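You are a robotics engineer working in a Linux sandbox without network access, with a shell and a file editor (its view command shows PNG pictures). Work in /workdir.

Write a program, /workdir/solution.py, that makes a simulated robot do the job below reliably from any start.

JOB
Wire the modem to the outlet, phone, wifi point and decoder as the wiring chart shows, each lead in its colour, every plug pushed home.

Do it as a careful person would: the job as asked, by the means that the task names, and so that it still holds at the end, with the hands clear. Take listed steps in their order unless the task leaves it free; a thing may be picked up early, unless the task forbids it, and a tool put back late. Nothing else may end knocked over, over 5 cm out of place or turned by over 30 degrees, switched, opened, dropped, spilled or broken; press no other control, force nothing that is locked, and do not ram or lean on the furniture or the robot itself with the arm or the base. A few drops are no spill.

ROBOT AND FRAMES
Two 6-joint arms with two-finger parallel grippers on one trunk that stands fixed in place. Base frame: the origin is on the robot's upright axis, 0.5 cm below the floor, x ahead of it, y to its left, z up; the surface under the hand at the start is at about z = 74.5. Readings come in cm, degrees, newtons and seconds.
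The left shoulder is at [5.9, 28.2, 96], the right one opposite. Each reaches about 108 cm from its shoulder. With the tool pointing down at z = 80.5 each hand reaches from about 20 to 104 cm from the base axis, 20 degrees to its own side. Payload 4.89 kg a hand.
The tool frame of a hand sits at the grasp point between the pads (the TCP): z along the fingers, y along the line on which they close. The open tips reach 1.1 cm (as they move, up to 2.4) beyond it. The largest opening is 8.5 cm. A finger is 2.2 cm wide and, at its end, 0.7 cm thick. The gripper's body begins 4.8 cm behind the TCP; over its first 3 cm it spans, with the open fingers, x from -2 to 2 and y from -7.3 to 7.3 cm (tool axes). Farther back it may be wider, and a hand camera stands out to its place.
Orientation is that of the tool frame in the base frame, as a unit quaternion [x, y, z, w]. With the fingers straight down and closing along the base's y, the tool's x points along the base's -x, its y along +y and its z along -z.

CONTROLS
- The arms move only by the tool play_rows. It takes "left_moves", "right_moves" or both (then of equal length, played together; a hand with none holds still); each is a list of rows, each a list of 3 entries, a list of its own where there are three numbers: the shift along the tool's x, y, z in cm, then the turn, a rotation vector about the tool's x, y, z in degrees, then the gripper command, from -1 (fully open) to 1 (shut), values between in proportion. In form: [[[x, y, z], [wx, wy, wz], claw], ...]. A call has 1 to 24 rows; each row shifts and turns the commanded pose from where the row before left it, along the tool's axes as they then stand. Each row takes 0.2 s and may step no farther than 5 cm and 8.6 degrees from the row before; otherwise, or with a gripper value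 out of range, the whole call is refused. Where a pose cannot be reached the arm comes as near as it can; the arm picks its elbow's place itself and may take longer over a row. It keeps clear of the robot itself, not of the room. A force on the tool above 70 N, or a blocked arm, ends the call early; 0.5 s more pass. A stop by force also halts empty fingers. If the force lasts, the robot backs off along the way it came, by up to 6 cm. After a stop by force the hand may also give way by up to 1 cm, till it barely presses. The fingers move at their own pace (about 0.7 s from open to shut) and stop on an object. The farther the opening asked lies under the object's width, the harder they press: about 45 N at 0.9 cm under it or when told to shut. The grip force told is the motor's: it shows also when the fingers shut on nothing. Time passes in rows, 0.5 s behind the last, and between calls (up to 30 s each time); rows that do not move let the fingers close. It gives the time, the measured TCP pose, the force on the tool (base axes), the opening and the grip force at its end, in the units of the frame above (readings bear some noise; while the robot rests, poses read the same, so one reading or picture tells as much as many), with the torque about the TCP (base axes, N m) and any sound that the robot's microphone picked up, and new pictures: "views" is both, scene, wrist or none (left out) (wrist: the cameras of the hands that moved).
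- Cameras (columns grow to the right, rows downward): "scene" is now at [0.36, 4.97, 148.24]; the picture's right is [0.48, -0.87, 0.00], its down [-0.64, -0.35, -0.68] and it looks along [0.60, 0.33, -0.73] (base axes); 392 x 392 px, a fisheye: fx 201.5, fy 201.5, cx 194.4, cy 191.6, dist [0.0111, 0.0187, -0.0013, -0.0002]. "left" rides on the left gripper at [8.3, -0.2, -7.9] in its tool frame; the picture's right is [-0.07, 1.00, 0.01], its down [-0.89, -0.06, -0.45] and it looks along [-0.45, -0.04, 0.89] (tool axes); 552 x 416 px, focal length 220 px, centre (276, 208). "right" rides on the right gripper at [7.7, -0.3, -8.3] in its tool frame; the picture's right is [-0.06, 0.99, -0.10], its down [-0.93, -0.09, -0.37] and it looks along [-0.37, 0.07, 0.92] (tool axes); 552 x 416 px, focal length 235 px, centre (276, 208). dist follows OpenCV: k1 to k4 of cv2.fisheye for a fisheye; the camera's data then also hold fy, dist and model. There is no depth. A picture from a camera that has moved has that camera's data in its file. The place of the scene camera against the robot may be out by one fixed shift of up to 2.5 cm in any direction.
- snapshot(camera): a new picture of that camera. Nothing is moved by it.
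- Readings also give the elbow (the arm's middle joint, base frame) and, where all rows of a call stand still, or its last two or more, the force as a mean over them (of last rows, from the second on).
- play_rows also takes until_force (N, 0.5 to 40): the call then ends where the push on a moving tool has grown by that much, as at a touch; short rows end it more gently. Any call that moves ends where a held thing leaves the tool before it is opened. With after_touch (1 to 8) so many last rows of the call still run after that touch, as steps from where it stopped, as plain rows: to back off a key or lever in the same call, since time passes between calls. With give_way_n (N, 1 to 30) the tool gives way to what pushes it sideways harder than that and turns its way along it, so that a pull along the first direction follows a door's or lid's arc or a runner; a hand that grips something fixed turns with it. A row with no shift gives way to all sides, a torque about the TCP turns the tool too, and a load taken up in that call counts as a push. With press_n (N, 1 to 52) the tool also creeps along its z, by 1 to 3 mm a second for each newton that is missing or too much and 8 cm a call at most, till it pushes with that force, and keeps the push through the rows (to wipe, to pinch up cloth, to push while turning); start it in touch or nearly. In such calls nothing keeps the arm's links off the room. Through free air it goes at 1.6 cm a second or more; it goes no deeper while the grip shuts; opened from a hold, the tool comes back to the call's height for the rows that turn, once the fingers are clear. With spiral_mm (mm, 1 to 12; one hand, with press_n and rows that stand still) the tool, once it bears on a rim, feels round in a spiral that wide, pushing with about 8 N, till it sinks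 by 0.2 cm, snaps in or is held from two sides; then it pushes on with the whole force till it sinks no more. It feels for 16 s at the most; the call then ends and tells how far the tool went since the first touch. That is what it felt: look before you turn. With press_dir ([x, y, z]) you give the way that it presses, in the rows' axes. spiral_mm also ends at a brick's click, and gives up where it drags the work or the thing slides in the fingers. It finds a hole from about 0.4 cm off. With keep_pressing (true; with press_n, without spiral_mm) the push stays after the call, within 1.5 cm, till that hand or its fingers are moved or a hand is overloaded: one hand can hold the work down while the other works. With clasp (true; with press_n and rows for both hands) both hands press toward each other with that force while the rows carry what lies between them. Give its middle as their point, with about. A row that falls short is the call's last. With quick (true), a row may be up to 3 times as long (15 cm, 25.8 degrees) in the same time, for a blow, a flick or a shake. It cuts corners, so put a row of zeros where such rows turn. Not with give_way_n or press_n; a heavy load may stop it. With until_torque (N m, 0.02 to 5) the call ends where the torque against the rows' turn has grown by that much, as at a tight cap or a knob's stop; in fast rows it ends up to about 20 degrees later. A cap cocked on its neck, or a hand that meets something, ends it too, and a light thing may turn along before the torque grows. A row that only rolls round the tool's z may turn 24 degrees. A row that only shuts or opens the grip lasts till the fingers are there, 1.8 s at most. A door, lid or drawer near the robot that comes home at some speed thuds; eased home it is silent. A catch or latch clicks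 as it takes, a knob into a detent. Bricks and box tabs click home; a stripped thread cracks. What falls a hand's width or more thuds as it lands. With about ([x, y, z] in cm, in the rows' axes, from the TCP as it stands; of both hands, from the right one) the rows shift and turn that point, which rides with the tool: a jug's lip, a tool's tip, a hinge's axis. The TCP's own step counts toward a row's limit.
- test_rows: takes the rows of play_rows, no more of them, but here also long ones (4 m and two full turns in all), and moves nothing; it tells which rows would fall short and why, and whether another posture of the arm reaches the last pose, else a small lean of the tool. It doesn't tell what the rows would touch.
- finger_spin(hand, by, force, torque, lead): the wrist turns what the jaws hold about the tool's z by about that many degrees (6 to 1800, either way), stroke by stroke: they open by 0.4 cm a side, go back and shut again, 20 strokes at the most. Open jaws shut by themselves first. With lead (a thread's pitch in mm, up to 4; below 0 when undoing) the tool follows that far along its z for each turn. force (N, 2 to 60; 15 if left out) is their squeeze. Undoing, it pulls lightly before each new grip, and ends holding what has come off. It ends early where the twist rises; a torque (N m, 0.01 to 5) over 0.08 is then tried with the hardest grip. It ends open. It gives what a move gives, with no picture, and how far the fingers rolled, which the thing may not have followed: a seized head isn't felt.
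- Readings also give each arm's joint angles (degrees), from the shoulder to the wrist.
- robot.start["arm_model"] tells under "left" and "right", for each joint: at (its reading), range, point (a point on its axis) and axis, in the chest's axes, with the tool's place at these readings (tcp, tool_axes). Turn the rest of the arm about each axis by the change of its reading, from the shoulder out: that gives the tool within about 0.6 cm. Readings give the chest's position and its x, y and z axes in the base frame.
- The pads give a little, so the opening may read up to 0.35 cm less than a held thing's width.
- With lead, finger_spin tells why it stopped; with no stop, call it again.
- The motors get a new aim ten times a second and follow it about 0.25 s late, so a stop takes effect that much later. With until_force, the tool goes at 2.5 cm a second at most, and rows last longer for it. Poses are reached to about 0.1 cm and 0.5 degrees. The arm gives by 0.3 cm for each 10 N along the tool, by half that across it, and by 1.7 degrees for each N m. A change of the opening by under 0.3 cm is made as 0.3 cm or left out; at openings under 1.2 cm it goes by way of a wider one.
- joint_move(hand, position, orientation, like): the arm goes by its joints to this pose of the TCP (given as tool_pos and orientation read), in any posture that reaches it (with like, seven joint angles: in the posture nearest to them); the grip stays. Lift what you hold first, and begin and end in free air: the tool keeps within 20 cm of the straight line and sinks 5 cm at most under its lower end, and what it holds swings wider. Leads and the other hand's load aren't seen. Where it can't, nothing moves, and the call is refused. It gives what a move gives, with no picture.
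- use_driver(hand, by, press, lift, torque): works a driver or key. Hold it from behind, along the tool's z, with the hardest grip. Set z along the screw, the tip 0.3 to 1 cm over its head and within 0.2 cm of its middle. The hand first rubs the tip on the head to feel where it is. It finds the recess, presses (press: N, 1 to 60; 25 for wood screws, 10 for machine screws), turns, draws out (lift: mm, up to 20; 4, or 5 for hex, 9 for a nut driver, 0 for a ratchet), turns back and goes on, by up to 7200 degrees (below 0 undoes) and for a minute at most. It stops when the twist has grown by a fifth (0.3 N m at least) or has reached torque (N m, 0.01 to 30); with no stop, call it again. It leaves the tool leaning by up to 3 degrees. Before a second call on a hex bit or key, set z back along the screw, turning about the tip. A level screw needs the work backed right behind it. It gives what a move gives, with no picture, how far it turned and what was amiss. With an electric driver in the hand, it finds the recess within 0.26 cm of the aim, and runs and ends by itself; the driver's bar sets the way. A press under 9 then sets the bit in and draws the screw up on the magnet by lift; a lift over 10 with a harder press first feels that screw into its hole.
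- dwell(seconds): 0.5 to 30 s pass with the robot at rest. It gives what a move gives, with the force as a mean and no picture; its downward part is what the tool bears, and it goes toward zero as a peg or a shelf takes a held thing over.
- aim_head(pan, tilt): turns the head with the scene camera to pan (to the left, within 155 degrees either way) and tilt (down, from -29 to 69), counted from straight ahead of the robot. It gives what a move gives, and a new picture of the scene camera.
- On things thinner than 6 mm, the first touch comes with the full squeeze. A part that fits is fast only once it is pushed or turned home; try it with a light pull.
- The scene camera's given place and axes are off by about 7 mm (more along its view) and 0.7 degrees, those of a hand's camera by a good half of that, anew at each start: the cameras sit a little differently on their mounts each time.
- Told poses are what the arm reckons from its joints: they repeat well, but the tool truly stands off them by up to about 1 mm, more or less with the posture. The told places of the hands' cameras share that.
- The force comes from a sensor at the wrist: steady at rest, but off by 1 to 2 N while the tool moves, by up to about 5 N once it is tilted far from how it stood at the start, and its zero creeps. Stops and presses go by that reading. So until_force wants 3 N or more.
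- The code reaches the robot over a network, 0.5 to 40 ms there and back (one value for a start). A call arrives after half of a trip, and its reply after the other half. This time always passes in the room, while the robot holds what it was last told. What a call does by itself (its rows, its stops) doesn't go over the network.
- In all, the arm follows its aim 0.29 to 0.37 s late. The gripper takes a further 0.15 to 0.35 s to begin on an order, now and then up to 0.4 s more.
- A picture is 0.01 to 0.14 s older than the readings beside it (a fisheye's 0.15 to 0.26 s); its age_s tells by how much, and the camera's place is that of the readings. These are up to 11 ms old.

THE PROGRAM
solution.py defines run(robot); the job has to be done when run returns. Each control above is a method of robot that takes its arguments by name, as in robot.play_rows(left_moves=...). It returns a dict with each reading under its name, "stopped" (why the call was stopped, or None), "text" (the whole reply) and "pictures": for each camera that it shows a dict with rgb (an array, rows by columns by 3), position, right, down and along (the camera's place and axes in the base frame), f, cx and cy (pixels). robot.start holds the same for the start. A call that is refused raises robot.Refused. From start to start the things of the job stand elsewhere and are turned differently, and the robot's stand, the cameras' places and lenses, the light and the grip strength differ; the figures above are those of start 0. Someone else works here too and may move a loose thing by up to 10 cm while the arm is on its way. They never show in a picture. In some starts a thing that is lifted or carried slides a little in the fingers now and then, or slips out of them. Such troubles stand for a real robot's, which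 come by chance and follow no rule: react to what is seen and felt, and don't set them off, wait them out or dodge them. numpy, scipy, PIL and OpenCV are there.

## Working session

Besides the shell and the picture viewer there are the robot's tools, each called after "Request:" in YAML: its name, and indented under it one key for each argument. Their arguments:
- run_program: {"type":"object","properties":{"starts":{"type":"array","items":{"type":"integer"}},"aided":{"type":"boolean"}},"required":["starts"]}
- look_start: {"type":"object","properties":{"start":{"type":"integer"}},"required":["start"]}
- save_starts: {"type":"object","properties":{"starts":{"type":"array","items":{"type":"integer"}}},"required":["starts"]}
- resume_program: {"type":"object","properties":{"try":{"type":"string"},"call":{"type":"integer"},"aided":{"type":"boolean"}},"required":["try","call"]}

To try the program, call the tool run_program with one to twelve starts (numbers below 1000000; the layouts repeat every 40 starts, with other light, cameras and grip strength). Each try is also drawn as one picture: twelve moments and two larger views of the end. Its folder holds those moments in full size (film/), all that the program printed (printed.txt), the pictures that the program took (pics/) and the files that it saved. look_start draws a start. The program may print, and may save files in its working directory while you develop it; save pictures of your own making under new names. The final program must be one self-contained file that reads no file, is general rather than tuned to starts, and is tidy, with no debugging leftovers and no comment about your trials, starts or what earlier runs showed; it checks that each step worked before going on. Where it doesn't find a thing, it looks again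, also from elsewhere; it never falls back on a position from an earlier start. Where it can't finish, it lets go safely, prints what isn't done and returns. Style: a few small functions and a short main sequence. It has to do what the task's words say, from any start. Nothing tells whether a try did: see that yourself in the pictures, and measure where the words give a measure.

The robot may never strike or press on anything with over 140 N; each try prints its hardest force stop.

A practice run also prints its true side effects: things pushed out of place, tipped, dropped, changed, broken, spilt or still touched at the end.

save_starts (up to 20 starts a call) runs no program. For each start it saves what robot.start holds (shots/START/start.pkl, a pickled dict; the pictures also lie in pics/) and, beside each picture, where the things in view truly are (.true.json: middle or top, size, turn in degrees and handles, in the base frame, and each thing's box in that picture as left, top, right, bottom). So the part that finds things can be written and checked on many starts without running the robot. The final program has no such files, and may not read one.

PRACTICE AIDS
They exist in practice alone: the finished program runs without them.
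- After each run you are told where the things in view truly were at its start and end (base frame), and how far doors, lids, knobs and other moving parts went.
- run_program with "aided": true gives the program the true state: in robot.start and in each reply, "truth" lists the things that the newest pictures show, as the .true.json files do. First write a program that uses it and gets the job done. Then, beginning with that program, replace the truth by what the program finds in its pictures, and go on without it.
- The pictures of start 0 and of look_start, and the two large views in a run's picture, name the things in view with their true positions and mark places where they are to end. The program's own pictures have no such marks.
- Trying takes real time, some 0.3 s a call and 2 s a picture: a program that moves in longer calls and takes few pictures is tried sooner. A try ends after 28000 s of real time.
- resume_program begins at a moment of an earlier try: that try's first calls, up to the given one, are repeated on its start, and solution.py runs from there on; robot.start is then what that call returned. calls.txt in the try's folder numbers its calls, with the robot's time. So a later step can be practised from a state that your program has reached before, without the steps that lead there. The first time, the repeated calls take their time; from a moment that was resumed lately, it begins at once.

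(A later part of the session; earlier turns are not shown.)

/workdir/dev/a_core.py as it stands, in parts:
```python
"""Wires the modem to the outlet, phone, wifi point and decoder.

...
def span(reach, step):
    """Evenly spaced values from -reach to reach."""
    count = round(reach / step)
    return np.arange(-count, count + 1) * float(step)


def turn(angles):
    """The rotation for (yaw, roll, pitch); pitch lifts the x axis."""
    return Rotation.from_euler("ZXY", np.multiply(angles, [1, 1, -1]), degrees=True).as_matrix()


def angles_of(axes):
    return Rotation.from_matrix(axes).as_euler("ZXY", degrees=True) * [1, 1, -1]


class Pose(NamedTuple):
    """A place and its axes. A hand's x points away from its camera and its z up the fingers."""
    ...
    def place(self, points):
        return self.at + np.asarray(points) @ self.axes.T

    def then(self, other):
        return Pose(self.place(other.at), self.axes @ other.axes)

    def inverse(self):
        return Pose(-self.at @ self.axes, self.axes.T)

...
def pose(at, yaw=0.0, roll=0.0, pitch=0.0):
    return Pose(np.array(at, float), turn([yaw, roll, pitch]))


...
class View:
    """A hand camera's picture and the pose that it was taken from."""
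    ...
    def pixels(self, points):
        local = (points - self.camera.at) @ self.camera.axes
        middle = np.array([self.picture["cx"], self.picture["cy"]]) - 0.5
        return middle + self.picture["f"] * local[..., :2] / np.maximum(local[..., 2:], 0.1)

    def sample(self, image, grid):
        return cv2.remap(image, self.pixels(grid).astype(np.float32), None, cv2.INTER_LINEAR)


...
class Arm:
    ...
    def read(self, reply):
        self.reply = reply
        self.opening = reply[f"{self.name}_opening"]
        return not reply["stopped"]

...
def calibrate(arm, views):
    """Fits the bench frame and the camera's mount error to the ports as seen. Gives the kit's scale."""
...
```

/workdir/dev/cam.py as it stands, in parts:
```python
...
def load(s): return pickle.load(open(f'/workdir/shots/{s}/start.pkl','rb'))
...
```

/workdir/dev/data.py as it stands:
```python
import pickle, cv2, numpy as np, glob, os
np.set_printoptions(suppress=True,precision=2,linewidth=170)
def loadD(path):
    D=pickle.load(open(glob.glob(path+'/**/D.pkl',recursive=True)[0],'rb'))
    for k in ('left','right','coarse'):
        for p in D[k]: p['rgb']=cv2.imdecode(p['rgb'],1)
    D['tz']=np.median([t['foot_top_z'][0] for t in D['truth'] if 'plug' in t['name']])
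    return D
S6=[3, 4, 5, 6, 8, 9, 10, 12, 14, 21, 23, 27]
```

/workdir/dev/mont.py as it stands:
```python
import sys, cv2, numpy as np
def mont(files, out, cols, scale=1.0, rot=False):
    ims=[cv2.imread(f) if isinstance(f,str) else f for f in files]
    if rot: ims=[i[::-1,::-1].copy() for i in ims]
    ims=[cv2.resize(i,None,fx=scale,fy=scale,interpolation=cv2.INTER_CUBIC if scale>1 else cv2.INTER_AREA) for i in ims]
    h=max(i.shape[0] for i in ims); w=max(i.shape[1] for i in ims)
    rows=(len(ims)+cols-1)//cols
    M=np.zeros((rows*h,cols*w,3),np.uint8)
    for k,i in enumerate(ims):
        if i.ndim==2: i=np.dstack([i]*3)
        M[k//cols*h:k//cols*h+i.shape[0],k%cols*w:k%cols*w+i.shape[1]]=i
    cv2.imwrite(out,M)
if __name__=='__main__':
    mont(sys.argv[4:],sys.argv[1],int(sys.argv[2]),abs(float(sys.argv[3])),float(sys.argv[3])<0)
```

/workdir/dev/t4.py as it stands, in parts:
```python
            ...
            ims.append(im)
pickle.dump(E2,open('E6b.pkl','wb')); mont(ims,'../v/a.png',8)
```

View /workdir/v/a.png

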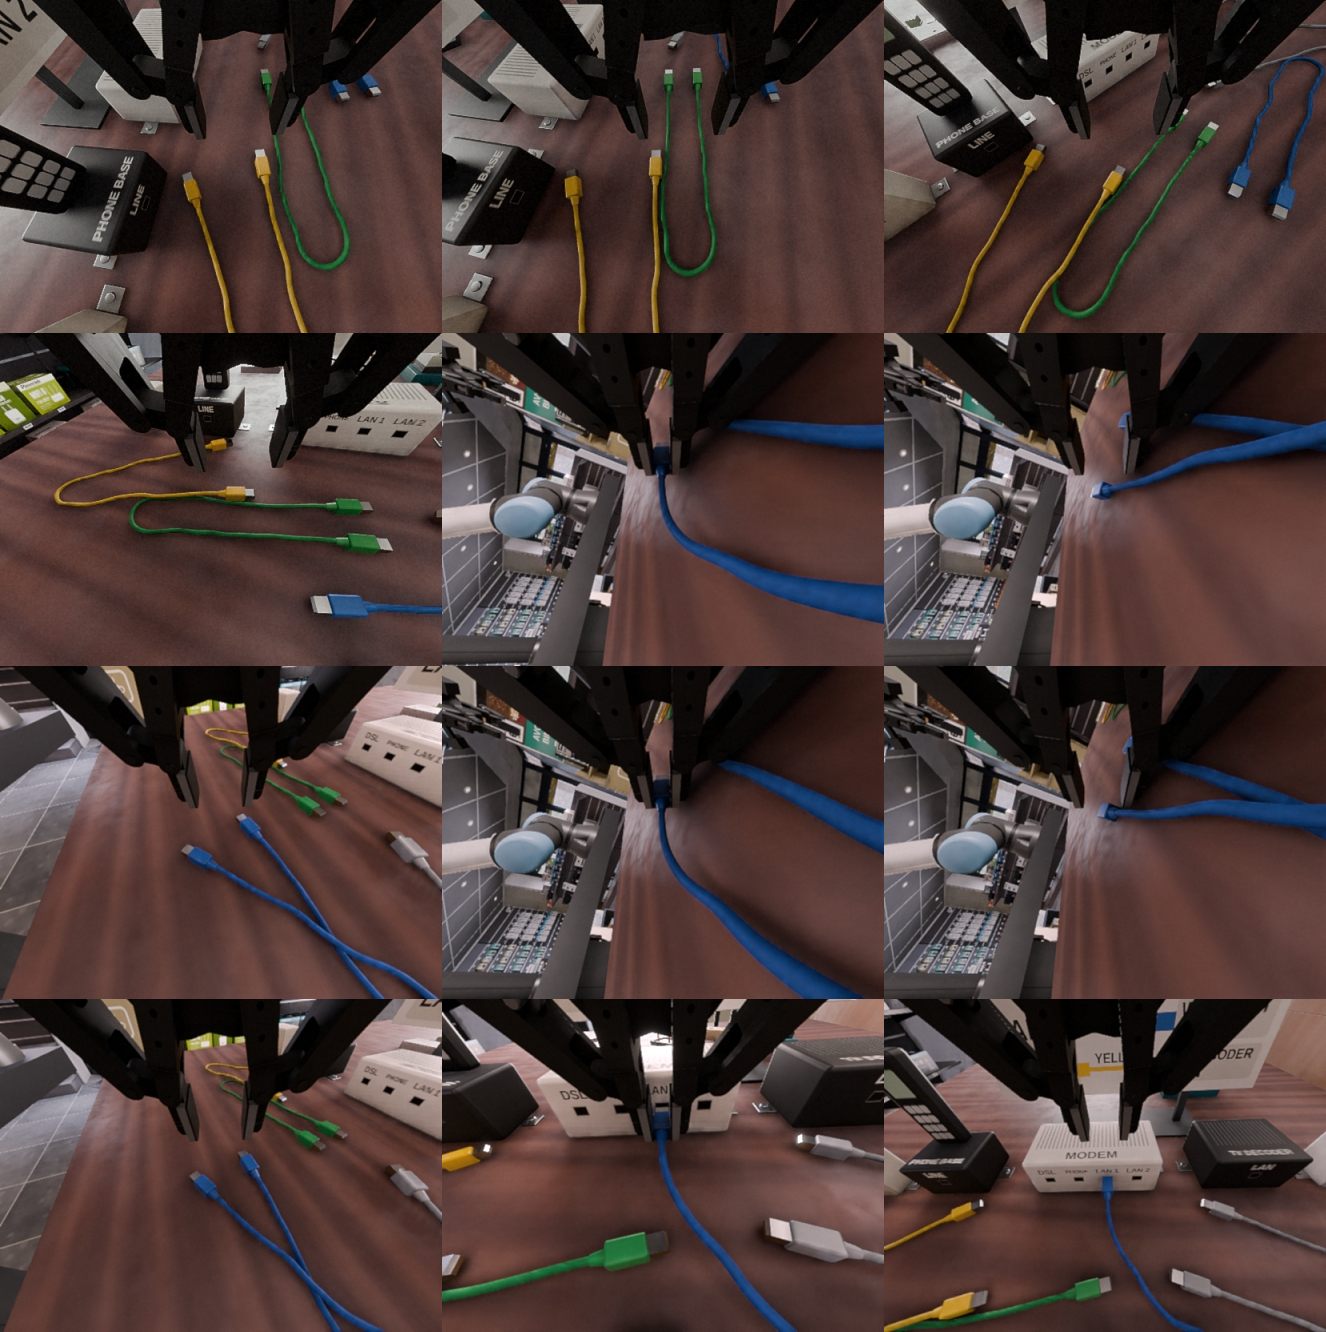

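```bash
cd /workdir/dev; cat > off.py <<'E'
"""offline access to the 006 data in the bench frame"""
import pickle, numpy as np, cv2, os
from data import loadD,S6
import a_core as C
from a_core import *
C.log=lambda *a:None
class FA: pass
def build():
    E=pickle.load(open('E6.pkl','rb')); out={}
    for s in S6:
        D=loadD(f'../runs/006_start{s}')
        for h in ('left','right'):
            c,yaw=E[(s,h,'M')]
            a=FA(); a.name=h; a.frame=pose(np.array(c)-3.44*Z,yaw if abs(yaw)>0.6 else np.degrees(yaw)).inverse(); a.mount_error=pose([0,0,0])
            for p in D[h]:
                for k in ('position','right','down','along'): p[k]=np.array(p[k],float)
            k=calibrate(a,[View(p,a.frame,a.mount_error) for p in D[h][:8]])
            print(s,h,yaw,k)
            out[s,h]=(tuple(a.frame),tuple(a.mount_error),k)
    pickle.dump(out,open('F6.pkl','wb'))
def get(s,h,D=None):
    D=D or loadD(f'../runs/006_start{s}')
    f,m,k=pickle.load(open('F6.pkl','rb'))[s,h]; f=Pose(*f); m=Pose(*m)
    for p in D[h]:
        for q in ('position','right','down','along'): p[q]=np.array(p[q],float)
    tp=lambda t:(t['name'].split()[0],f.then(pose(t['centre'],t['yaw']+90,0,t['tilt']-90)))
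    V=[View(p,f,m) for p in D[h]]
    for v in V: v.plug=tp(v.picture['plug']) if 'plug' in v.picture else None
    return V,[tp(t) for t in D['truth'] if 'plug' in t['name']],k
if __name__=='__main__': build()
E
python3 off.py | tr '\n' ';' | cut -c1-1500
cat > t6.py <<'E'
from off import *
for s in S6:
  for h in ('left',):
    V,T,k=get(s,h)
    def col(v,P): return np.median(v.sample(v.rgb,P).reshape(-1,3),0)
    g=np.stack(np.meshgrid(span(.6,.1),span(.4,.1),[.67]),-1)[:,:,0]
    w=col(V[1],np.stack(np.meshgrid([0],span(6,.2),[1.5,1.8]),-1)[:,0])
    o={}
    for v in V[10:]:
        c,p=v.plug; o.setdefault(c,[]).append(col(v,p.place(g))); o.setdefault('tab',[]).append(col(v,p.place(g*[8,12,-1])))
    print(s,w.astype(int),*[(c[:4],np.median(o[c],0).astype(int).tolist()) for c in sorted(o)])
E
python3 t6.py; sed -i "s/('left',)/('right',)/" t6.py; python3 t6.py
```

```text
3 left -2.975663537576038 0.9829188735846722;3 right -2.978272758062419 0.9801948940767176;4 left 5.2128054454920285 1.0035134174858826;4 right 5.428526353669852 1.0028667355724914;5 left -8.928653252677472 1.005074894161726;5 right -8.992035565988653 1.0126866259791971;6 left 3.2793363774822515 0.9930224693151326;6 right 2.991121999813359 0.9918639126452433;8 left -4.901129724995042 1.0272768474541771;8 right -4.96867691493392 1.0357404350482504;9 left -5.678249722837357 0.9761901697760306;9 right -5.468800714386102 0.9783733945293647;10 left 14.18722682228657 1.0164493690624292;10 right 14.122122552714353 1.026173546235273;12 left 7.30972280213455 1.0349059427421852;12 right 7.587560000945038 1.0405446067704724;14 left -7.928245773877029 0.9923414800339365;14 right -7.7135234897229665 0.9932727070207831;21 left 14.09908893594541 1.0284534991930168;21 right 13.89280689581916 1.029436106945464;23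 left 14.285924620883096 1.0042336778211078;23 right 14.579441069918229 1.0053368633981614;27 left -8.723393119427834 0.9888277551702241;27 right -8.728451269347186 0.9923801485524071;
3 [141 132 108] ('gree', [72, 135, 43]) ('tab', [89, 72, 29]) ('yell', [196, 152, 34])
4 [125 108  89] ('gree', [51, 114, 45]) ('tab', [98, 66, 26]) ('yell', [195, 144, 68])
5 [124 109  91] ('gree', [44, 116, 50]) ('tab', [83, 65, 34]) ('yell', [212, 155, 31])
6 [128 114  99] ('gree', [48, 133, 64]) ('tab', [102, 64, 43]) ('yell', [219, 175, 44])
8 [144 126 113] ('gree', [55, 132, 54]) ('tab', [112, 84, 35]) ('yell', [206, 152, 44])
9 [145 120 111] ('gree', [43, 129, 65]) ('tab', [92, 68, 42]) ('yell', [207, 153, 41])
10 [114  93  86] ('gree', [32, 112, 52]) ('tab', [85, 50, 24]) ('yell', [175, 121, 12])
12 [140 139 125] ('gree', [36, 127, 55]) ('tab', [108, 59, 46]) ('yell', [185, 148, 23])
14 [164 141 131] ('gree', [54, 127, 56]) ('tab', [133, 86, 43]) ('yell', [254, 226, 207])
21 [95 74 65] ('gree', [27, 85, 35]) ('tab', [72, 41, 10]) ('yell', [171, 120, 35])
23 [124 112 105] ('gree', [26, 107, 46]) ('tab', [87, 53, 28]) ('yell', [185, 129, 1])
27 [98 81 66] ('gree', [28, 85, 30]) ('tab', [69, 40, 21]) ('yell', [160, 105, 15])
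3 [161 124 104] ('blue', [26, 89, 135]) ('grey', [147, 126, 115]) ('tab', [92, 60, 29])
4 [156 137 122] ('blue', [37, 81, 138]) ('grey', [148, 135, 130]) ('tab', [97, 66, 24])
5 [122 101  78] ('blue', [14, 67, 114]) ('grey', [126, 110, 97]) ('tab', [72, 49, 21])
6 [107  98  92] ('blue', [22, 69, 119]) ('grey', [110, 111, 113]) ('tab', [78, 49, 43])
8 [143 130 112] ('blue', [26, 85, 139]) ('grey', [116, 114, 107]) ('tab', [89, 73, 29])
9 [146 132 115] ('blue', [37, 79, 144]) ('grey', [135, 135, 126]) ('tab', [84, 64, 38])
10 [105  85  73] ('blue', [21, 48, 80]) ('grey', [103, 89, 80]) ('tab', [69, 36, 17])
12 [148 128 114] ('blue', [23, 59, 105]) ('grey', [123, 112, 104]) ('tab', [90, 44, 36])
14 [158 148 119] ('blue', [32, 87, 138]) ('grey', [131, 130, 109]) ('tab', [102, 66, 18])
21 [108  92  71] ('blue', [25, 67, 113]) ('grey', [128, 124, 111]) ('tab', [77, 51, 11])
23 [131 123 109] ('blue', [12, 66, 124]) ('grey', [113, 113, 109]) ('tab', [79, 51, 23])
27 [112  92  66] ('blue', [14, 59, 96]) ('grey', [90, 83, 66]) ('tab', [66, 42, 22])
```

```bash
cd /workdir/dev; cat > t7.py <<'E'
from off import *
from mont import mont
ims=[]
for s,h in ((14,'left'),(14,'right'),(27,'right'),(3,'left'),(6,'right'),(21,'left'),(5,'left'),(8,'right')):
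    V,T,k=get(s,h)
    v=V[8]; c=v.camera.at
    y,x=np.meshgrid(c[1]-span(36,.125),-16-span(20,.125))
    im=v.sample(v.rgb,np.dstack([x,y,x*0+1]))
    ims.append(im[...,::-1].copy())
print(c)
mont(ims,'../v/a.png',2)
E
python3 t7.py
```

```text
[-21.48 -19.69  33.18]
```

View /workdir/v/a.png

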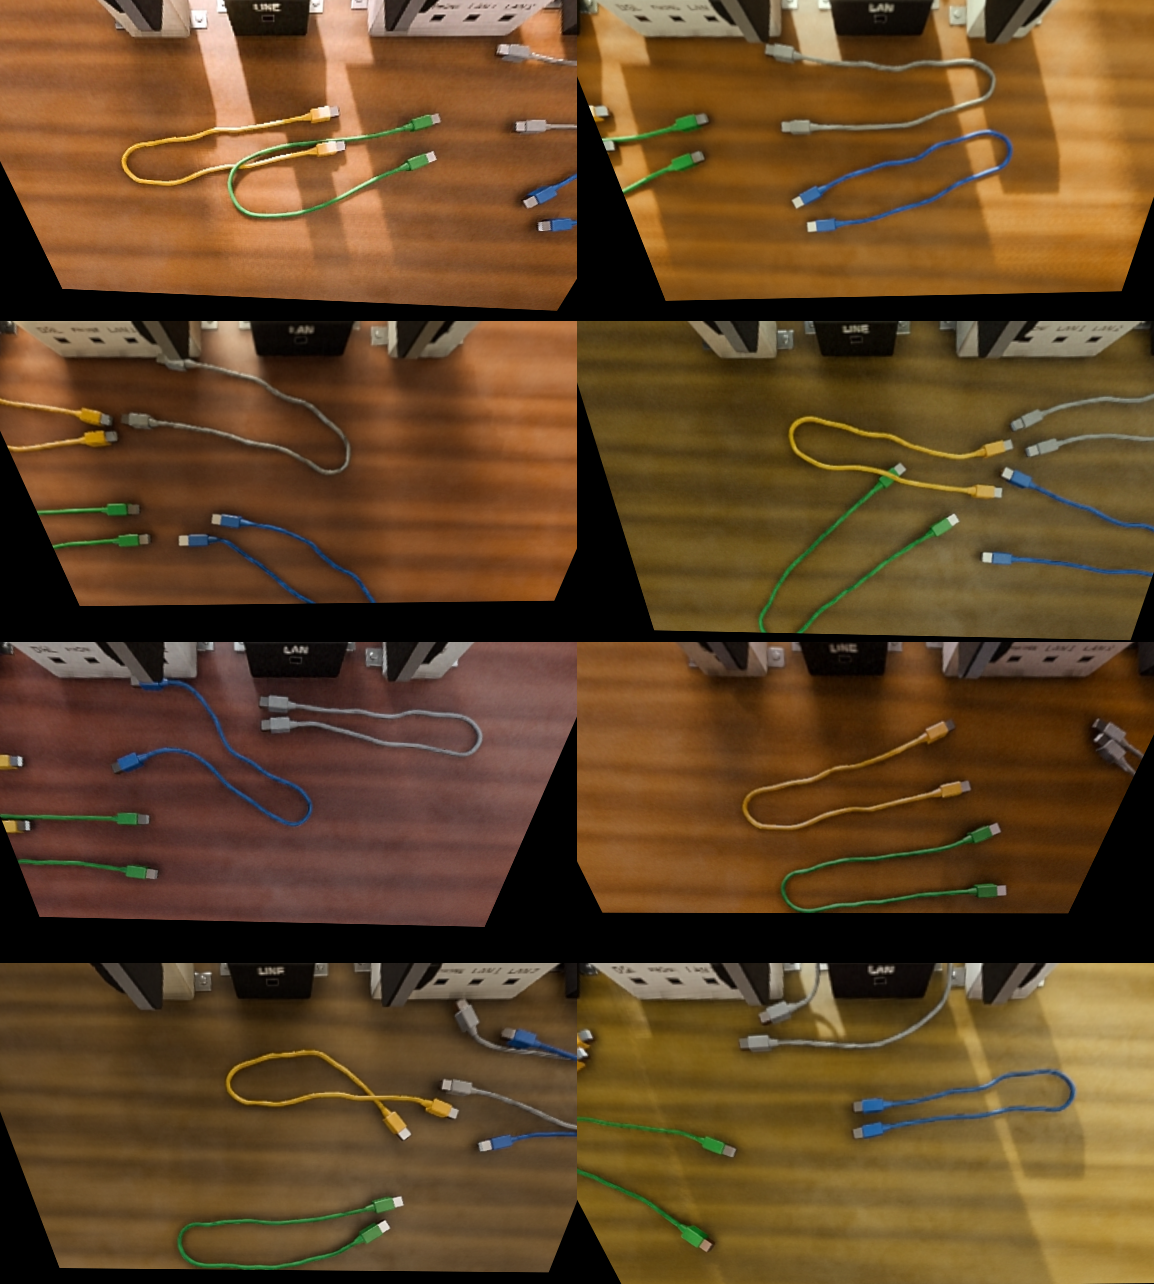

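```bash
cd /workdir/dev; cat > b_see.py <<'E'


LEAD_COLOURS = {"grey": (128, 120, 112), "green": (42, 122, 52), "blue": (24, 76, 128), "yellow": (200, 150, 38)}
OPPONENTS = np.array([[0.707, -0.707, 0], [0.408, 0.408, -0.816], [0.2, 0.2, 0.2]], np.float32)


def colour_shares(rgb, window):
    """For each pixel, how far (0 to 1) it departs from the table around it toward each lead's colour."""
    table = cv2.medianBlur(rgb, window | 1).astype(np.float32)
    light = (table.mean(-1)[..., None, None] / 60 + 0.01) ** 0.7
    expected = (light * np.float32(list(LEAD_COLOURS.values())) - table[..., None, :]) @ OPPONENTS.T
    change = (rgb - table) @ OPPONENTS.T
    length = np.linalg.norm(expected, axis=-1) + 1e-3
    along = np.einsum("...ck,...k->...c", expected, change) / length
    cosine = along / (np.linalg.norm(change, axis=-1, keepdims=True) + 1e-3)
    likeness = np.exp(12 * cosine)
    return np.clip(1.6 * along / (length + 8) - 0.25, 0, 1) * likeness / (likeness.sum(-1, keepdims=True) + np.exp(12 * 0.5))
E
cat > t7.py <<'E'
from off import *
from mont import mont
exec(open('b_see.py').read())
ims=[]
PAL=np.float32([[255,255,255],[0,255,0],[255,80,0],[0,220,255]])
for s,h in ((14,'left'),(14,'right'),(27,'right'),(3,'left'),(6,'right'),(21,'left'),(5,'left'),(8,'left')):
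    V,T,k=get(s,h)
    v=V[8]; c=v.camera.at
    y,x=np.meshgrid(c[1]-span(36,.125),-16-span(20,.125))
    im=v.sample(v.rgb,np.dstack([x,y,x*0+1]))
    ims.append((colour_shares(im,49)@PAL).clip(0,255).astype(np.uint8))
mont(ims,'../v/a.png',2)
E
python3 t7.py
```

```text
(no output)
```

View /workdir/v/a.png

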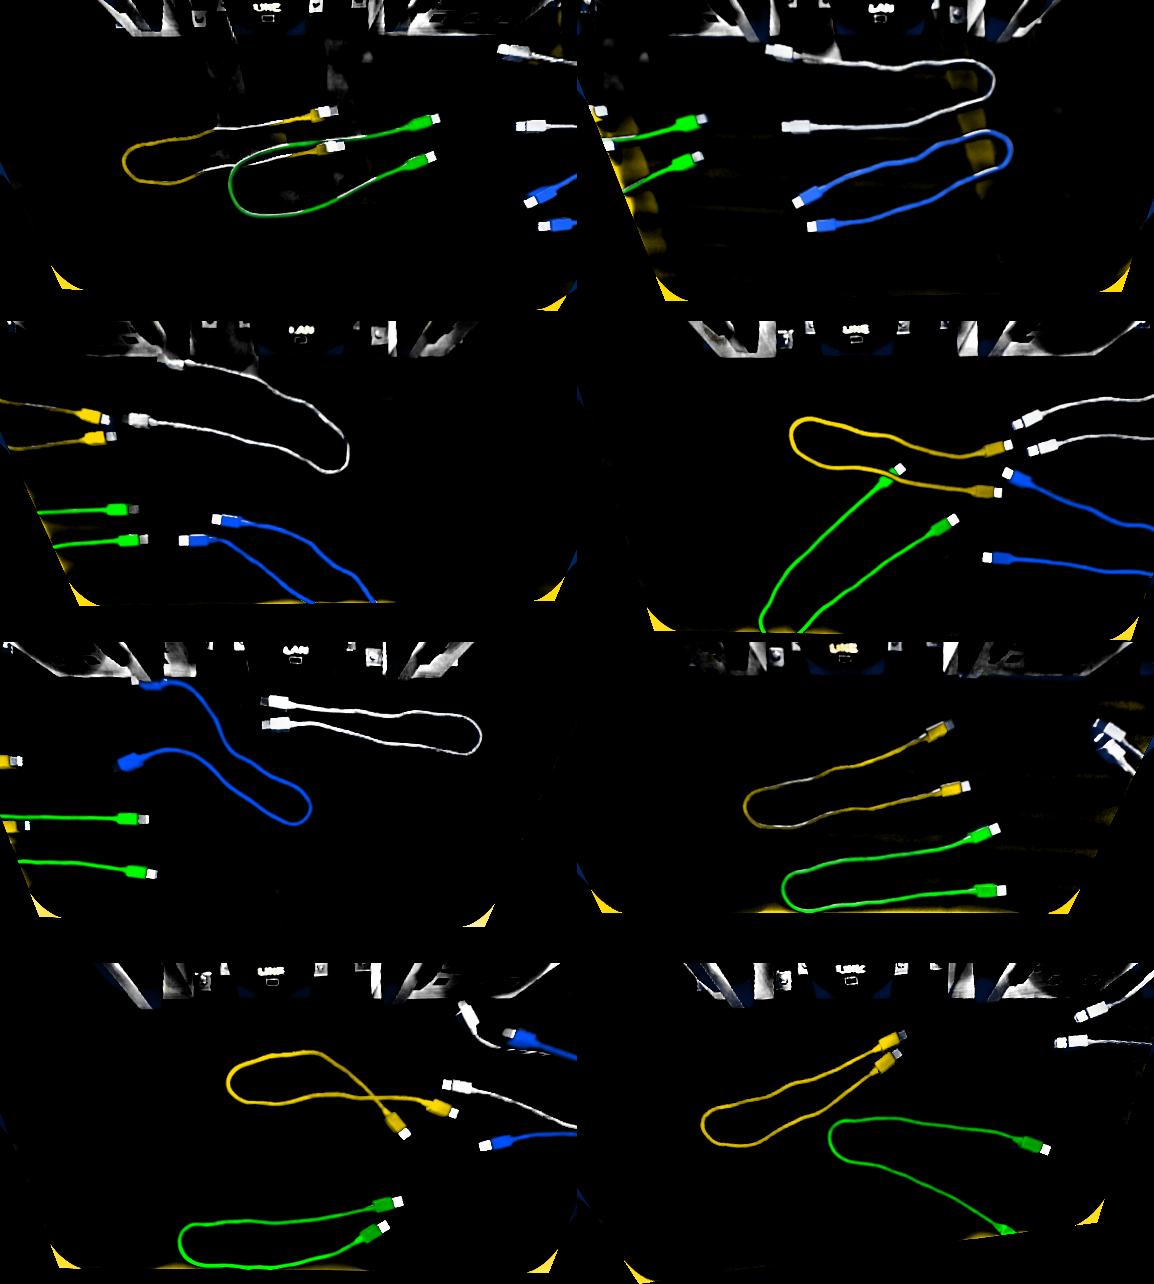

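```bash
cd /workdir/dev; cat > t8.py <<'E'
from off import *
from mont import mont
import itertools
BOX=[(0,0,12,9,0,6.5),(35.5,-.1,4.5,4,0,8),(21.5,0,11,5,0,6.5),(21.5,4.5,10,2.4,6,20),(-21.5,0,11,6,0,6.5),(-36.5,-.1,7,4,0,12)]
ims=[]
for s,h,I in ((4,'left',(5,6,8)),(4,'right',(1,6,7))):
    V,T,k=get(s,h)
    for i in I:
        v=V[i]; im=cv2.resize(v.rgb[...,::-1],None,fx=2,fy=2,interpolation=cv2.INTER_CUBIC)
        for y,x0,x1,w,z0,z1 in BOX:
            P=np.array(list(itertools.product((x0,x1),(y-w,y+w),(z0,z1))),float); q=(v.pixels(P)*2+.5).round().astype(int)
            for a in range(8):
                for b in (1,2,4):
                    if a&b and abs(q).max()<5000: cv2.line(im,tuple(map(int,q[a])),tuple(map(int,q[a-b])),(255,0,255),1)
        ims.append(im[::-1,::-1][:600].copy())
mont(ims,'../v/a.png',2,.7)
E
python3 t8.py
```

```text
(no output)
```

View /workdir/v/a.png

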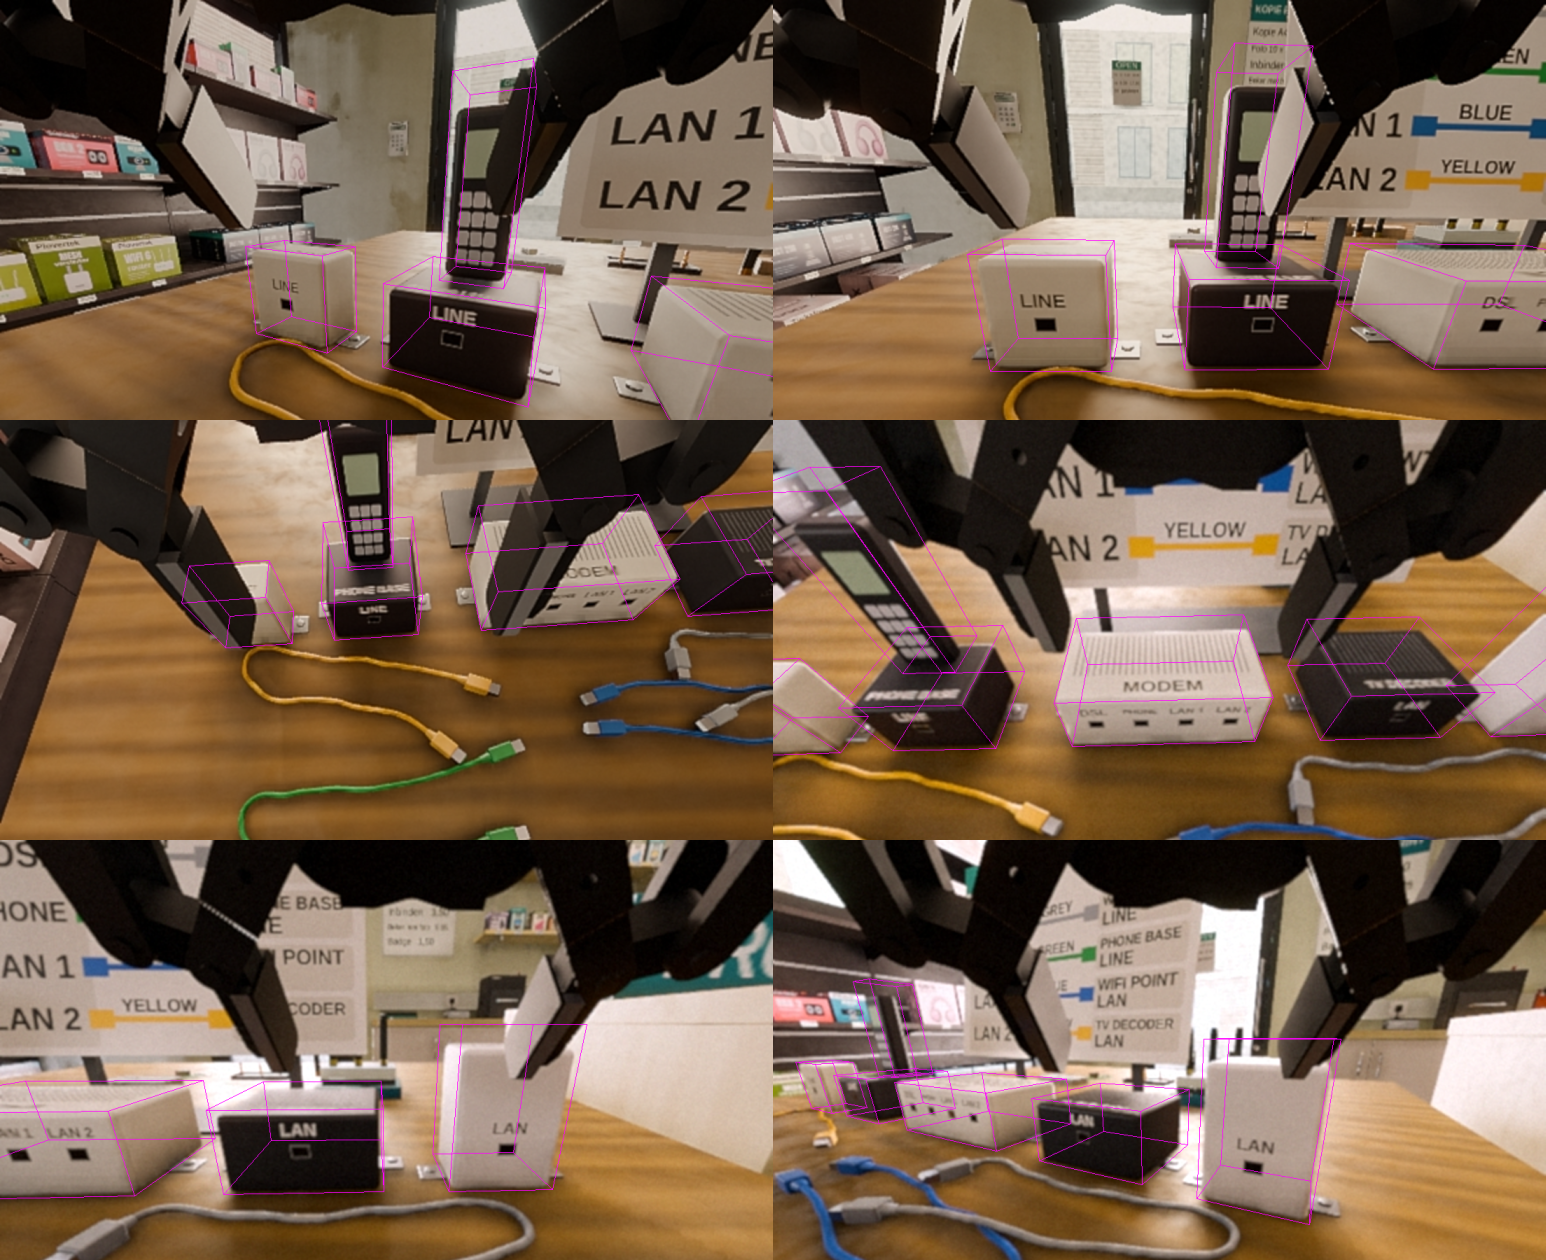

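```bash
cd /workdir/dev; cat > t9.py <<'E'
from off import *
from mont import mont
exec(open('b_see.py').read())
ims=[]
for s in (3,6,8,10,14,21,23,27):
  for h in ('left','right'):
    V,T,k=get(s,h)
    for v in V[10:]:
        c,p=v.plug
        if c not in('grey','yellow'): continue
        y,x=np.meshgrid(-span(2,.04),-span(3.6,.04)-.4)
        im=v.sample(v.rgb,p.place(np.dstack([x,y,x*0+.67])))[...,::-1].copy()
        for xx in (1,-1.4,2.33):
            r=int(90-(xx*k+.4)/.04); im[r,:12]=255
        ims.append(im)
print(v.camera.at-p.at,len(ims))
mont(ims,'../v/a.png',16)
E
python3 t9.py
```

```text
[-4.6   4.26 18.52] 64
```

View /workdir/v/a.png

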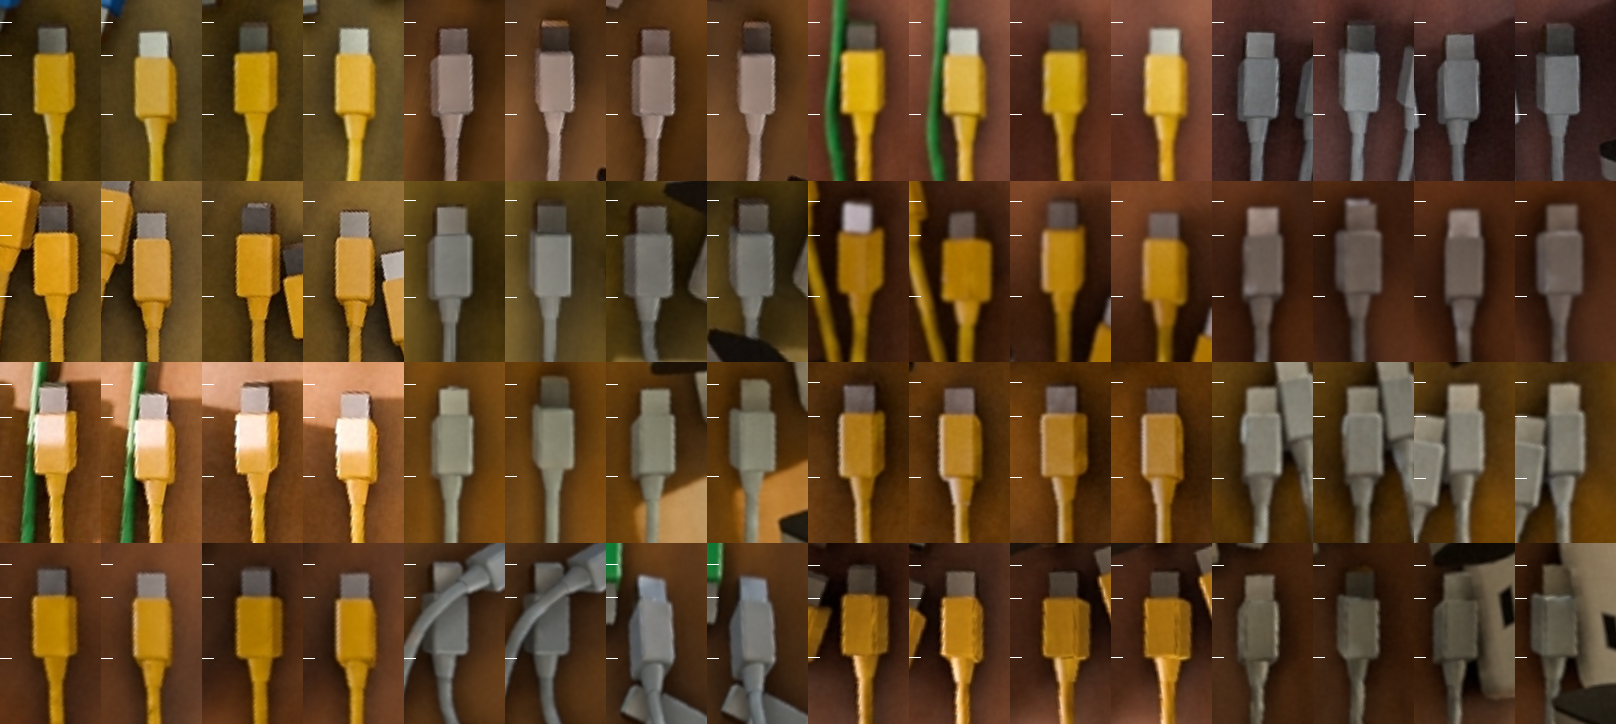

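```bash
cd /workdir/dev; cat > b_see.py <<'E'


LEAD_COLOURS = {"grey": (128, 120, 112), "green": (42, 122, 52), "blue": (24, 76, 128), "yellow": (200, 150, 38)}
GREY, YELLOW = 0, 3
OPPONENTS = np.array([[0.707, -0.707, 0], [0.408, 0.408, -0.816], [0.2, 0.2, 0.2]], np.float32)
HOUSINGS = {"modem": (11.5, 9.0, 6.3), "outlet": (4.5, 3.8, 7.6), "phone": (10.0, 4.8, 6.3),
            "decoder": (10.0, 5.6, 6.3), "wifi point": (6.5, 3.8, 11.3)}
NOSE, FRONT, REAR, HALF_WIDTH, HALF_HEIGHT = 2.33, 1.05, -1.35, 0.72, 0.67
random = np.random.default_rng(0)


class Bench:
    """The scale of the kit, its sockets, and the devices as boxes from one corner to the other."""

    def __init__(self, scale, sockets):
        self.scale, self.sockets, boxes = scale, sockets, []
        for name, (depth, half, height) in HOUSINGS.items():
            parts = [[(0, -half, 0), (depth, half, height)], [(depth / 2 - 1.3, -half - 2.3, 0), (depth / 2 + 1.3, half + 2.3, 0.3)]]
            if name == "phone":
                parts.append([(4.5, -2.4, height), (depth, 2.4, 19.5)])
            boxes += [sockets.get(name, Z) * [1, 1, 0] + scale * np.array(part) for part in parts]
        self.boxes = np.array(boxes + [[(12, -30, 0), (30, 30, 60)]])


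def colour_shares(rgb, table):
    """For each pixel, how far (0 to 1) it departs from the table's colour toward each lead's."""
    light = (table.mean(-1)[..., None, None] / 60 + 0.01) ** 0.7
    expected = (light * np.float32([*LEAD_COLOURS.values(), (0, 0, 0)]) - table[..., None, :]) @ OPPONENTS.T
    change = (rgb - table) @ OPPONENTS.T
    length = np.linalg.norm(expected, axis=-1) + 1e-3
    along = np.einsum("...ck,...k->...c", expected, change) / length
    likeness = np.exp(12 * (along / (np.linalg.norm(change, axis=-1, keepdims=True) + 1e-3) - 0.5))
    shares = np.clip(1.6 * along / (length + 8) - 0.25, 0, 1) * likeness / (likeness.sum(-1, keepdims=True) + 1)
    bleached = shares[..., GREY] * np.clip((rgb[..., 0] - np.float32(230)) / 15, 0, 1)
    shares[..., GREY] -= 0.5 * bleached
    shares[..., YELLOW] += 0.7 * bleached
    return shares[..., :-1]


class Sight:
    """A view with its pixels told apart by the leads' colours."""

    def __init__(self, view, bench):
        self.view, self.scale = view, bench.scale
        devices = np.zeros(view.rgb.shape[:2], np.uint8)
        for box in bench.boxes:
            corners = view.pixels(np.array(list(itertools.product(*box.T))))
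            cv2.fillConvexPoly(devices, cv2.convexHull(corners.round().astype(np.int32)), 1)
        hidden = (devices > 0) | (view.rgb.max(-1) < 35)
        table = np.where(hidden[..., None], np.median(view.rgb[~hidden], 0).astype(np.uint8), view.rgb)
        table = cv2.medianBlur(table, int(1500 / view.camera.at[2]) | 1).astype(np.float32)
        self.shares = np.ascontiguousarray(colour_shares(view.rgb, table))
        self.shares[devices > 0, GREY] *= 0.3
        self.colours = cv2.GaussianBlur(view.rgb @ OPPONENTS.T * np.float32([1, 1, 1.5]), None, 0.7)


def outline(eye):
    """The plug's edges as seen from eye, in its own frame: (from, to, outward, weight, in the lead's colour)."""
    edges = [((NOSE, -0.4, z), (NOSE, 0.4, z), X, 0.6, 0) for z in [-0.3 if eye[0] > NOSE else 0.3]]
    edges += [((FRONT, -0.6, z), (FRONT, 0.6, z), X, 1.0, 1) for z in [0.4 if eye[0] > FRONT else HALF_HEIGHT]]
    for side in (-1, 1):
        z = -1 if eye[1] * side > HALF_WIDTH else 1
        rear = -HALF_HEIGHT if eye[0] < REAR else HALF_HEIGHT
        edges += [((a, side * HALF_WIDTH, z * 0.6), (b, side * HALF_WIDTH, z * 0.6), side * Y, 0.7, 1)
                  for a, b in ((REAR + 0.15, -0.3), (0, FRONT - 0.15))]
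        edges += [((FRONT + 0.3, side * 0.57, z * 0.4), (NOSE - 0.2, side * 0.57, z * 0.4), side * Y, 0.5, 0),
                  ((REAR, side * 0.48, rear), (REAR, side * 0.65, rear), -X, 0.3, 1),
                  ((REAR - 0.3, side * 0.45, 0), (REAR - 1.3, side * 0.29, 0), side * Y, 0.7, 1),
                  ((REAR - 1.5, side * 0.27, -0.05), (REAR - 2.3, side * 0.27, -0.1), side * Y, 0.3, 1)]
    return [np.array(column, float) for column in zip(*edges)]


def plug_scores(sight, colour, poses, margin):
    """How well (0 to 1) the sight shows a plug at each of the poses (x, y, z, yaw, roll, pitch)."""
    axes, scores = turn(poses[:, 3:]), np.zeros(len(poses))
    eyes = np.einsum("nk,nkj->nj", sight.view.camera.at - poses[:, :3], axes)
    aspects = np.digitize(eyes[:, 0], [REAR, FRONT]) * 3 + np.digitize(eyes[:, 1], [-HALF_WIDTH, HALF_WIDTH])
    image = np.dstack([sight.colours, sight.shares[..., colour]])
    for aspect in set(aspects):
        chosen = aspects == aspect
        start, end, outward, weight, coloured = outline(eyes[chosen][0])
        points = sight.scale * np.linspace(start, end, 4) + margin * np.array([-outward, outward])[:, None]
        grid = poses[chosen, None, :3] + points.reshape(-1, 3) @ axes[chosen].transpose(0, 2, 1)
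        inside, outside = sight.view.sample(image, grid).reshape(-1, 2, 4, len(start), 4).mean(2).transpose(1, 0, 2, 3)
        contrast = np.linalg.norm((inside - outside)[..., :3], axis=-1)
        merit = contrast / (contrast + 20) + coloured * (0.7 * inside[..., 3] - 0.5 * outside[..., 3])
        scores[chosen] = merit @ weight / weight.sum()
    return scores


def fit_plug(sights, colour, guess, spread, rounds=14):
    """The score and pose of the plug that the sights best show within about spread of the guess."""
    best = np.array([[*guess.at, *angles_of(guess.axes)]])
    for shrink in np.geomspace(1, 0.02, rounds):
        trials = best[random.integers(len(best), size=300)] + shrink * random.normal(size=(300, 6)) * spread
        trials = np.vstack([best, trials])
        scores = np.mean([plug_scores(sight, colour, trials, 0.1 + 0.2 * shrink ** 0.5) for sight in sights], 0)
        best = trials[np.argsort(-scores)[:12]]
    return scores.max(), pose(best[0, :3], *best[0, 3:])
E
cat > t10.py <<'E'
from off import *
import time
exec(open('b_see.py').read())
R=[]
for s in S6:
  for h in ('left','right'):
    V,T,k=get(s,h)
    B=Bench(k,{'outlet':35.5*Y,'phone':21.5*Y,'decoder':-21.5*Y,'wifi point':-36.5*Y})
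    for a,b in zip(V[10::2],V[11::2]):
        c,p=a.plug; t=time.time()
        S=[Sight(a,B),Sight(b,B)]; t1=time.time()
        g=pose([*(p.at[:2]+random.normal(size=2)*.3),.67*k],angles_of(p.axes)[0]+random.normal()*8)
        sc,q=fit_plug(S,list(LEAD_COLOURS).index(c),g,[.5,.5,.3,12,0,8])
        e=p.inverse().then(q); r=np.r_[sc,e.at[:2],q.at[2]-.67*k,angles_of(e.axes)[0],angles_of(q.axes)[2]]; R.append(r)
        if sc<.6 or abs(r[1:4]).max()>.2 or abs(r[4:]).max()>5: print(s,c,r,p.at,angles_of(p.axes))
R=np.array(R); print(len(R),np.percentile(R,[5,25,50,75,95],axis=0),t1-t,time.time()-t1)
E
python3 t10.py
```

```text
3 yellow [ 1.27 -0.04  0.08 -0.07  0.71 -6.26] [-17.26   5.49   0.81] [-94.01  -0.    -7.  ]
3 blue [ 1.12  0.05 -0.05 -0.25 -0.18 -1.87] [-25.58   3.61   0.59] [86.04  0.   -0.  ]
4 green [ 0.97 -0.06  0.05 -0.34 -2.1   4.32] [-22.76  10.8    0.72] [-81.37   0.    -0.  ]
4 green [ 0.99 -0.1   0.13 -0.32 -1.25  0.79] [-14.95   9.46   0.72] [-73.37   0.    -0.  ]
4 grey [ 1.14  0.12 -0.09 -0.13  0.17 -5.51] [-12.75 -12.93   0.7 ] [112.39   0.    -3.  ]
4 blue [ 1.11  0.09 -0.01 -0.23 -0.78 -4.09] [-9.39 -2.21  0.7 ] [104.39   0.    -0.  ]
5 yellow [ 1.3  -0.05  0.1   0.09  1.19 -6.97] [-14.04   0.65   0.8 ] [-110.22    0.     -5.  ]
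6 green [ 1.08  0.01  0.09 -0.27  0.66  0.29] [-18.09  -0.79   0.7 ] [-92.27   0.    -0.  ]
6 yellow [ 1.16  0.01  0.03 -0.17  0.93 -5.09] [-19.03  14.38   0.7 ] [-86.27   0.    -3.  ]
6 grey [ 1.06 -0.07 -0.21 -0.62 -1.58 -0.21] [ -6.26 -19.42   0.74] [93.8  0.  -0. ]
6 grey [ 1.03 -0.13 -0.06 -0.29 -0.61 -2.78] [ -3.54 -19.17   0.74] [83.8  0.  -0. ]
6 blue [ 1.01 -0.05 -0.14 -0.22  2.65  4.34] [-0.84 -3.1   0.74] [89.8  0.  -0. ]
8 green [ 1.08 -0.03  0.06 -0.44 -0.5  -1.81] [-30.17   1.44   0.63] [-123.98    0.     -0.  ]
8 green [ 1.08 -0.06  0.03 -0.45  0.31 -2.03] [-18.7   -1.17   0.63] [-110.98    0.     -0.  ]
8 yellow [ 1.15 -0.03  0.07 -0.4   1.04 -3.41] [-8.38 17.31  0.63] [-53.98   0.    -0.  ]
8 yellow [ 1.16 -0.01  0.1  -0.43 -0.27  0.29] [-5.82 16.73  0.63] [-63.98   0.    -0.  ]
8 grey [ 1.    0.01  0.01 -0.12  3.66 10.91] [-5.83 -6.34  0.7 ] [93.74  0.   -0.  ]
8 grey [ 0.93  0.01  0.04 -0.03  3.67  7.47] [-2.02 -8.73  0.7 ] [111.74   0.    -0.  ]
8 blue [ 1.14  0.    0.   -0.22 -1.   -2.23] [-13.68 -20.54   0.7 ] [95.74  0.   -0.  ]
9 green [ 1.1  -0.06  0.04  0.04 -0.96 -9.49] [-23.62  16.26   0.91] [-31.22   0.    -5.  ]
9 yellow [ 1.2  -0.08 -0.01 -0.22 -0.57 -0.89] [-8.94  1.26  0.81] [-75.22   0.    -0.  ]
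10 green [ 1.02 -0.11  0.04 -0.52 -0.56 -0.35] [-23.17  16.56   0.76] [-120.51    0.     -0.  ]
10 green [ 1.01 -0.18  0.07 -0.36 -0.05 -3.53] [-19.51  14.24   0.76] [-120.51    0.     -0.  ]
10 yellow [ 1.2  -0.18  0.09 -0.2  -0.31 -0.73] [-8.07 19.92  0.96] [-109.51    0.     -0.  ]
10 yellow [ 1.12 -0.11  0.17 -0.5  -0.12 -2.57] [-6.4  15.72  0.76] [-96.51   0.    -0.  ]
10 grey [ 1.05  0.14 -0.12 -0.29 -0.24  0.38] [-17.94  -1.55   0.7 ] [63.02  0.   -0.  ]
10 grey [ 1.03  0.06 -0.04 -0.24 -0.44 -4.25] [-9.08 -3.65  0.7 ] [54.02  0.   -0.  ]
10 blue [ 1.06  0.08 -0.19 -0.21 -0.13 -0.01] [-27.37  -8.78   0.7 ] [76.02  0.   -0.  ]
10 blue [ 1.    0.04 -0.21 -0.41 -0.22  1.1 ] [-25.33  -8.05   0.7 ] [80.02  0.   -0.  ]
12 green [ 1.13 -0.04  0.03 -0.44 -0.75 -1.22] [-27.62  10.89   0.65] [-64.26   0.    -0.  ]
12 green [ 1.11 -0.04  0.03 -0.4  -0.25  3.01] [-25.65  13.76   0.65] [-80.26   0.    -0.  ]
12 yellow [ 1.08  0.01  0.1  -0.48  0.06  2.19] [-19.39  12.26   0.65] [-54.26   0.    -0.  ]
12 grey [ 1.06  0.03 -0.15 -0.23  0.16 -4.31] [-12.65 -13.67   0.75] [127.5   0.   -6. ]
12 blue [ 1.12  0.06 -0.18 -0.27 -0.27 -1.06] [-27.86  -4.3    0.65] [104.5   0.   -0. ]
12 blue [ 1.13  0.11 -0.09 -0.31 -0.8  -1.83] [-19.53  -1.57   0.65] [94.5  0.  -0. ]
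14 green [ 1.08 -0.04  0.21 -0.52  0.74 -1.79] [-16.26   2.79   0.68] [-68.97   0.    -0.  ]
14 green [ 1.06  0.08  0.19 -0.4   0.06 -0.56] [-11.35   2.37   0.68] [-73.97   0.    -0.  ]
14 yellow [ 1.1  -0.05  0.17 -0.41  0.14  4.75] [-14.54  14.25   0.68] [-79.97   0.    -0.  ]
14 yellow [ 1.18 -0.01  0.14 -0.36  0.51  0.9 ] [-10.21  15.06   0.68] [-79.97   0.    -0.  ]
14 grey [ 1.11  0.15 -0.23 -0.57  1.29  7.06] [-11.84 -11.62   0.63] [90.76  0.   -0.  ]
14 grey [ 1.03  0.13 -0.17 -0.3   1.53  2.85] [-2.53 -9.54  0.63] [79.76  0.   -0.  ]
14 blue [ 1.12  0.15 -0.16 -0.21 -0.65 -2.12] [-24.22 -14.82   0.63] [95.76  0.   -0.  ]
14 blue [ 1.13  0.09 -0.2  -0.15 -0.97 -5.65] [-20.54 -12.91   0.63] [117.76   0.    -0.  ]
21 green [ 0.9  -0.06  0.1  -0.21 -1.67  5.31] [-27.16   3.87   0.66] [-86.1   0.   -0. ]
21 grey [ 1.07  0.32 -0.03 -0.19  3.21 15.85] [ -9.53 -11.63   0.71] [46.13  0.   -0.  ]
21 grey [ 0.92  0.07  0.03  0.28 -0.23 -5.11] [ -7.47 -11.63   0.71] [55.13  0.   -0.  ]
21 blue [ 0.97 -0.1  -0.2  -0.03 -1.65 -8.48] [-21.52 -18.87   0.71] [124.13   0.    -0.  ]
23 green [ 1.06 -0.03  0.06 -0.26  0.37 -1.63] [-23.07   7.08   0.69] [-101.67    0.     -1.  ]
23 grey [  0.95   0.37  -0.04  -0.07   1.57 -17.86] [-21.67   3.64   1.13] [ 78.49   0.   -12.  ]
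23 blue [ 1.24  0.04 -0.06 -0.12 -0.98 -6.41] [-22.74  -9.3    0.83] [121.49   0.    -0.  ]
23 blue [ 1.23  0.13 -0.27 -0.76 -2.56 -5.77] [-18.97  -7.08   0.83] [121.49   0.    -0.  ]
27 green [ 0.94  0.11  0.11 -0.29 -1.4   5.52] [-23.25  -0.42   0.63] [-86.3   0.   -0. ]
27 green [ 0.95  0.09  0.06 -0.27 -1.85  6.36] [-19.42   0.98   0.63] [-88.3   0.   -0. ]
27 yellow [ 1.16  0.07  0.16 -0.36 -0.13 -1.99] [-10.53   3.75   0.63] [-83.3   0.   -0. ]
27 yellow [ 1.15 -0.01  0.28 -0.47  0.14 -2.05] [-7.88  4.26  0.63] [-102.3    0.    -0. ]
27 blue [ 1.11 -0.11  0.02  0.14 -1.12  7.6 ] [-23.18  -8.69   1.08] [90.69  0.    7.  ]
95 [[ 0.94 -0.12 -0.2  -0.51 -1.67 -6.3 ]
 [ 1.03 -0.06 -0.06 -0.29 -0.76 -2.45]
 [ 1.1  -0.01  0.02 -0.19 -0.22 -0.67]
 [ 1.16  0.05  0.08 -0.08  0.59  1.28]
 [ 1.23  0.14  0.16  0.1   1.9   6.57]] 0.18558764457702637 0.09132862091064453
```

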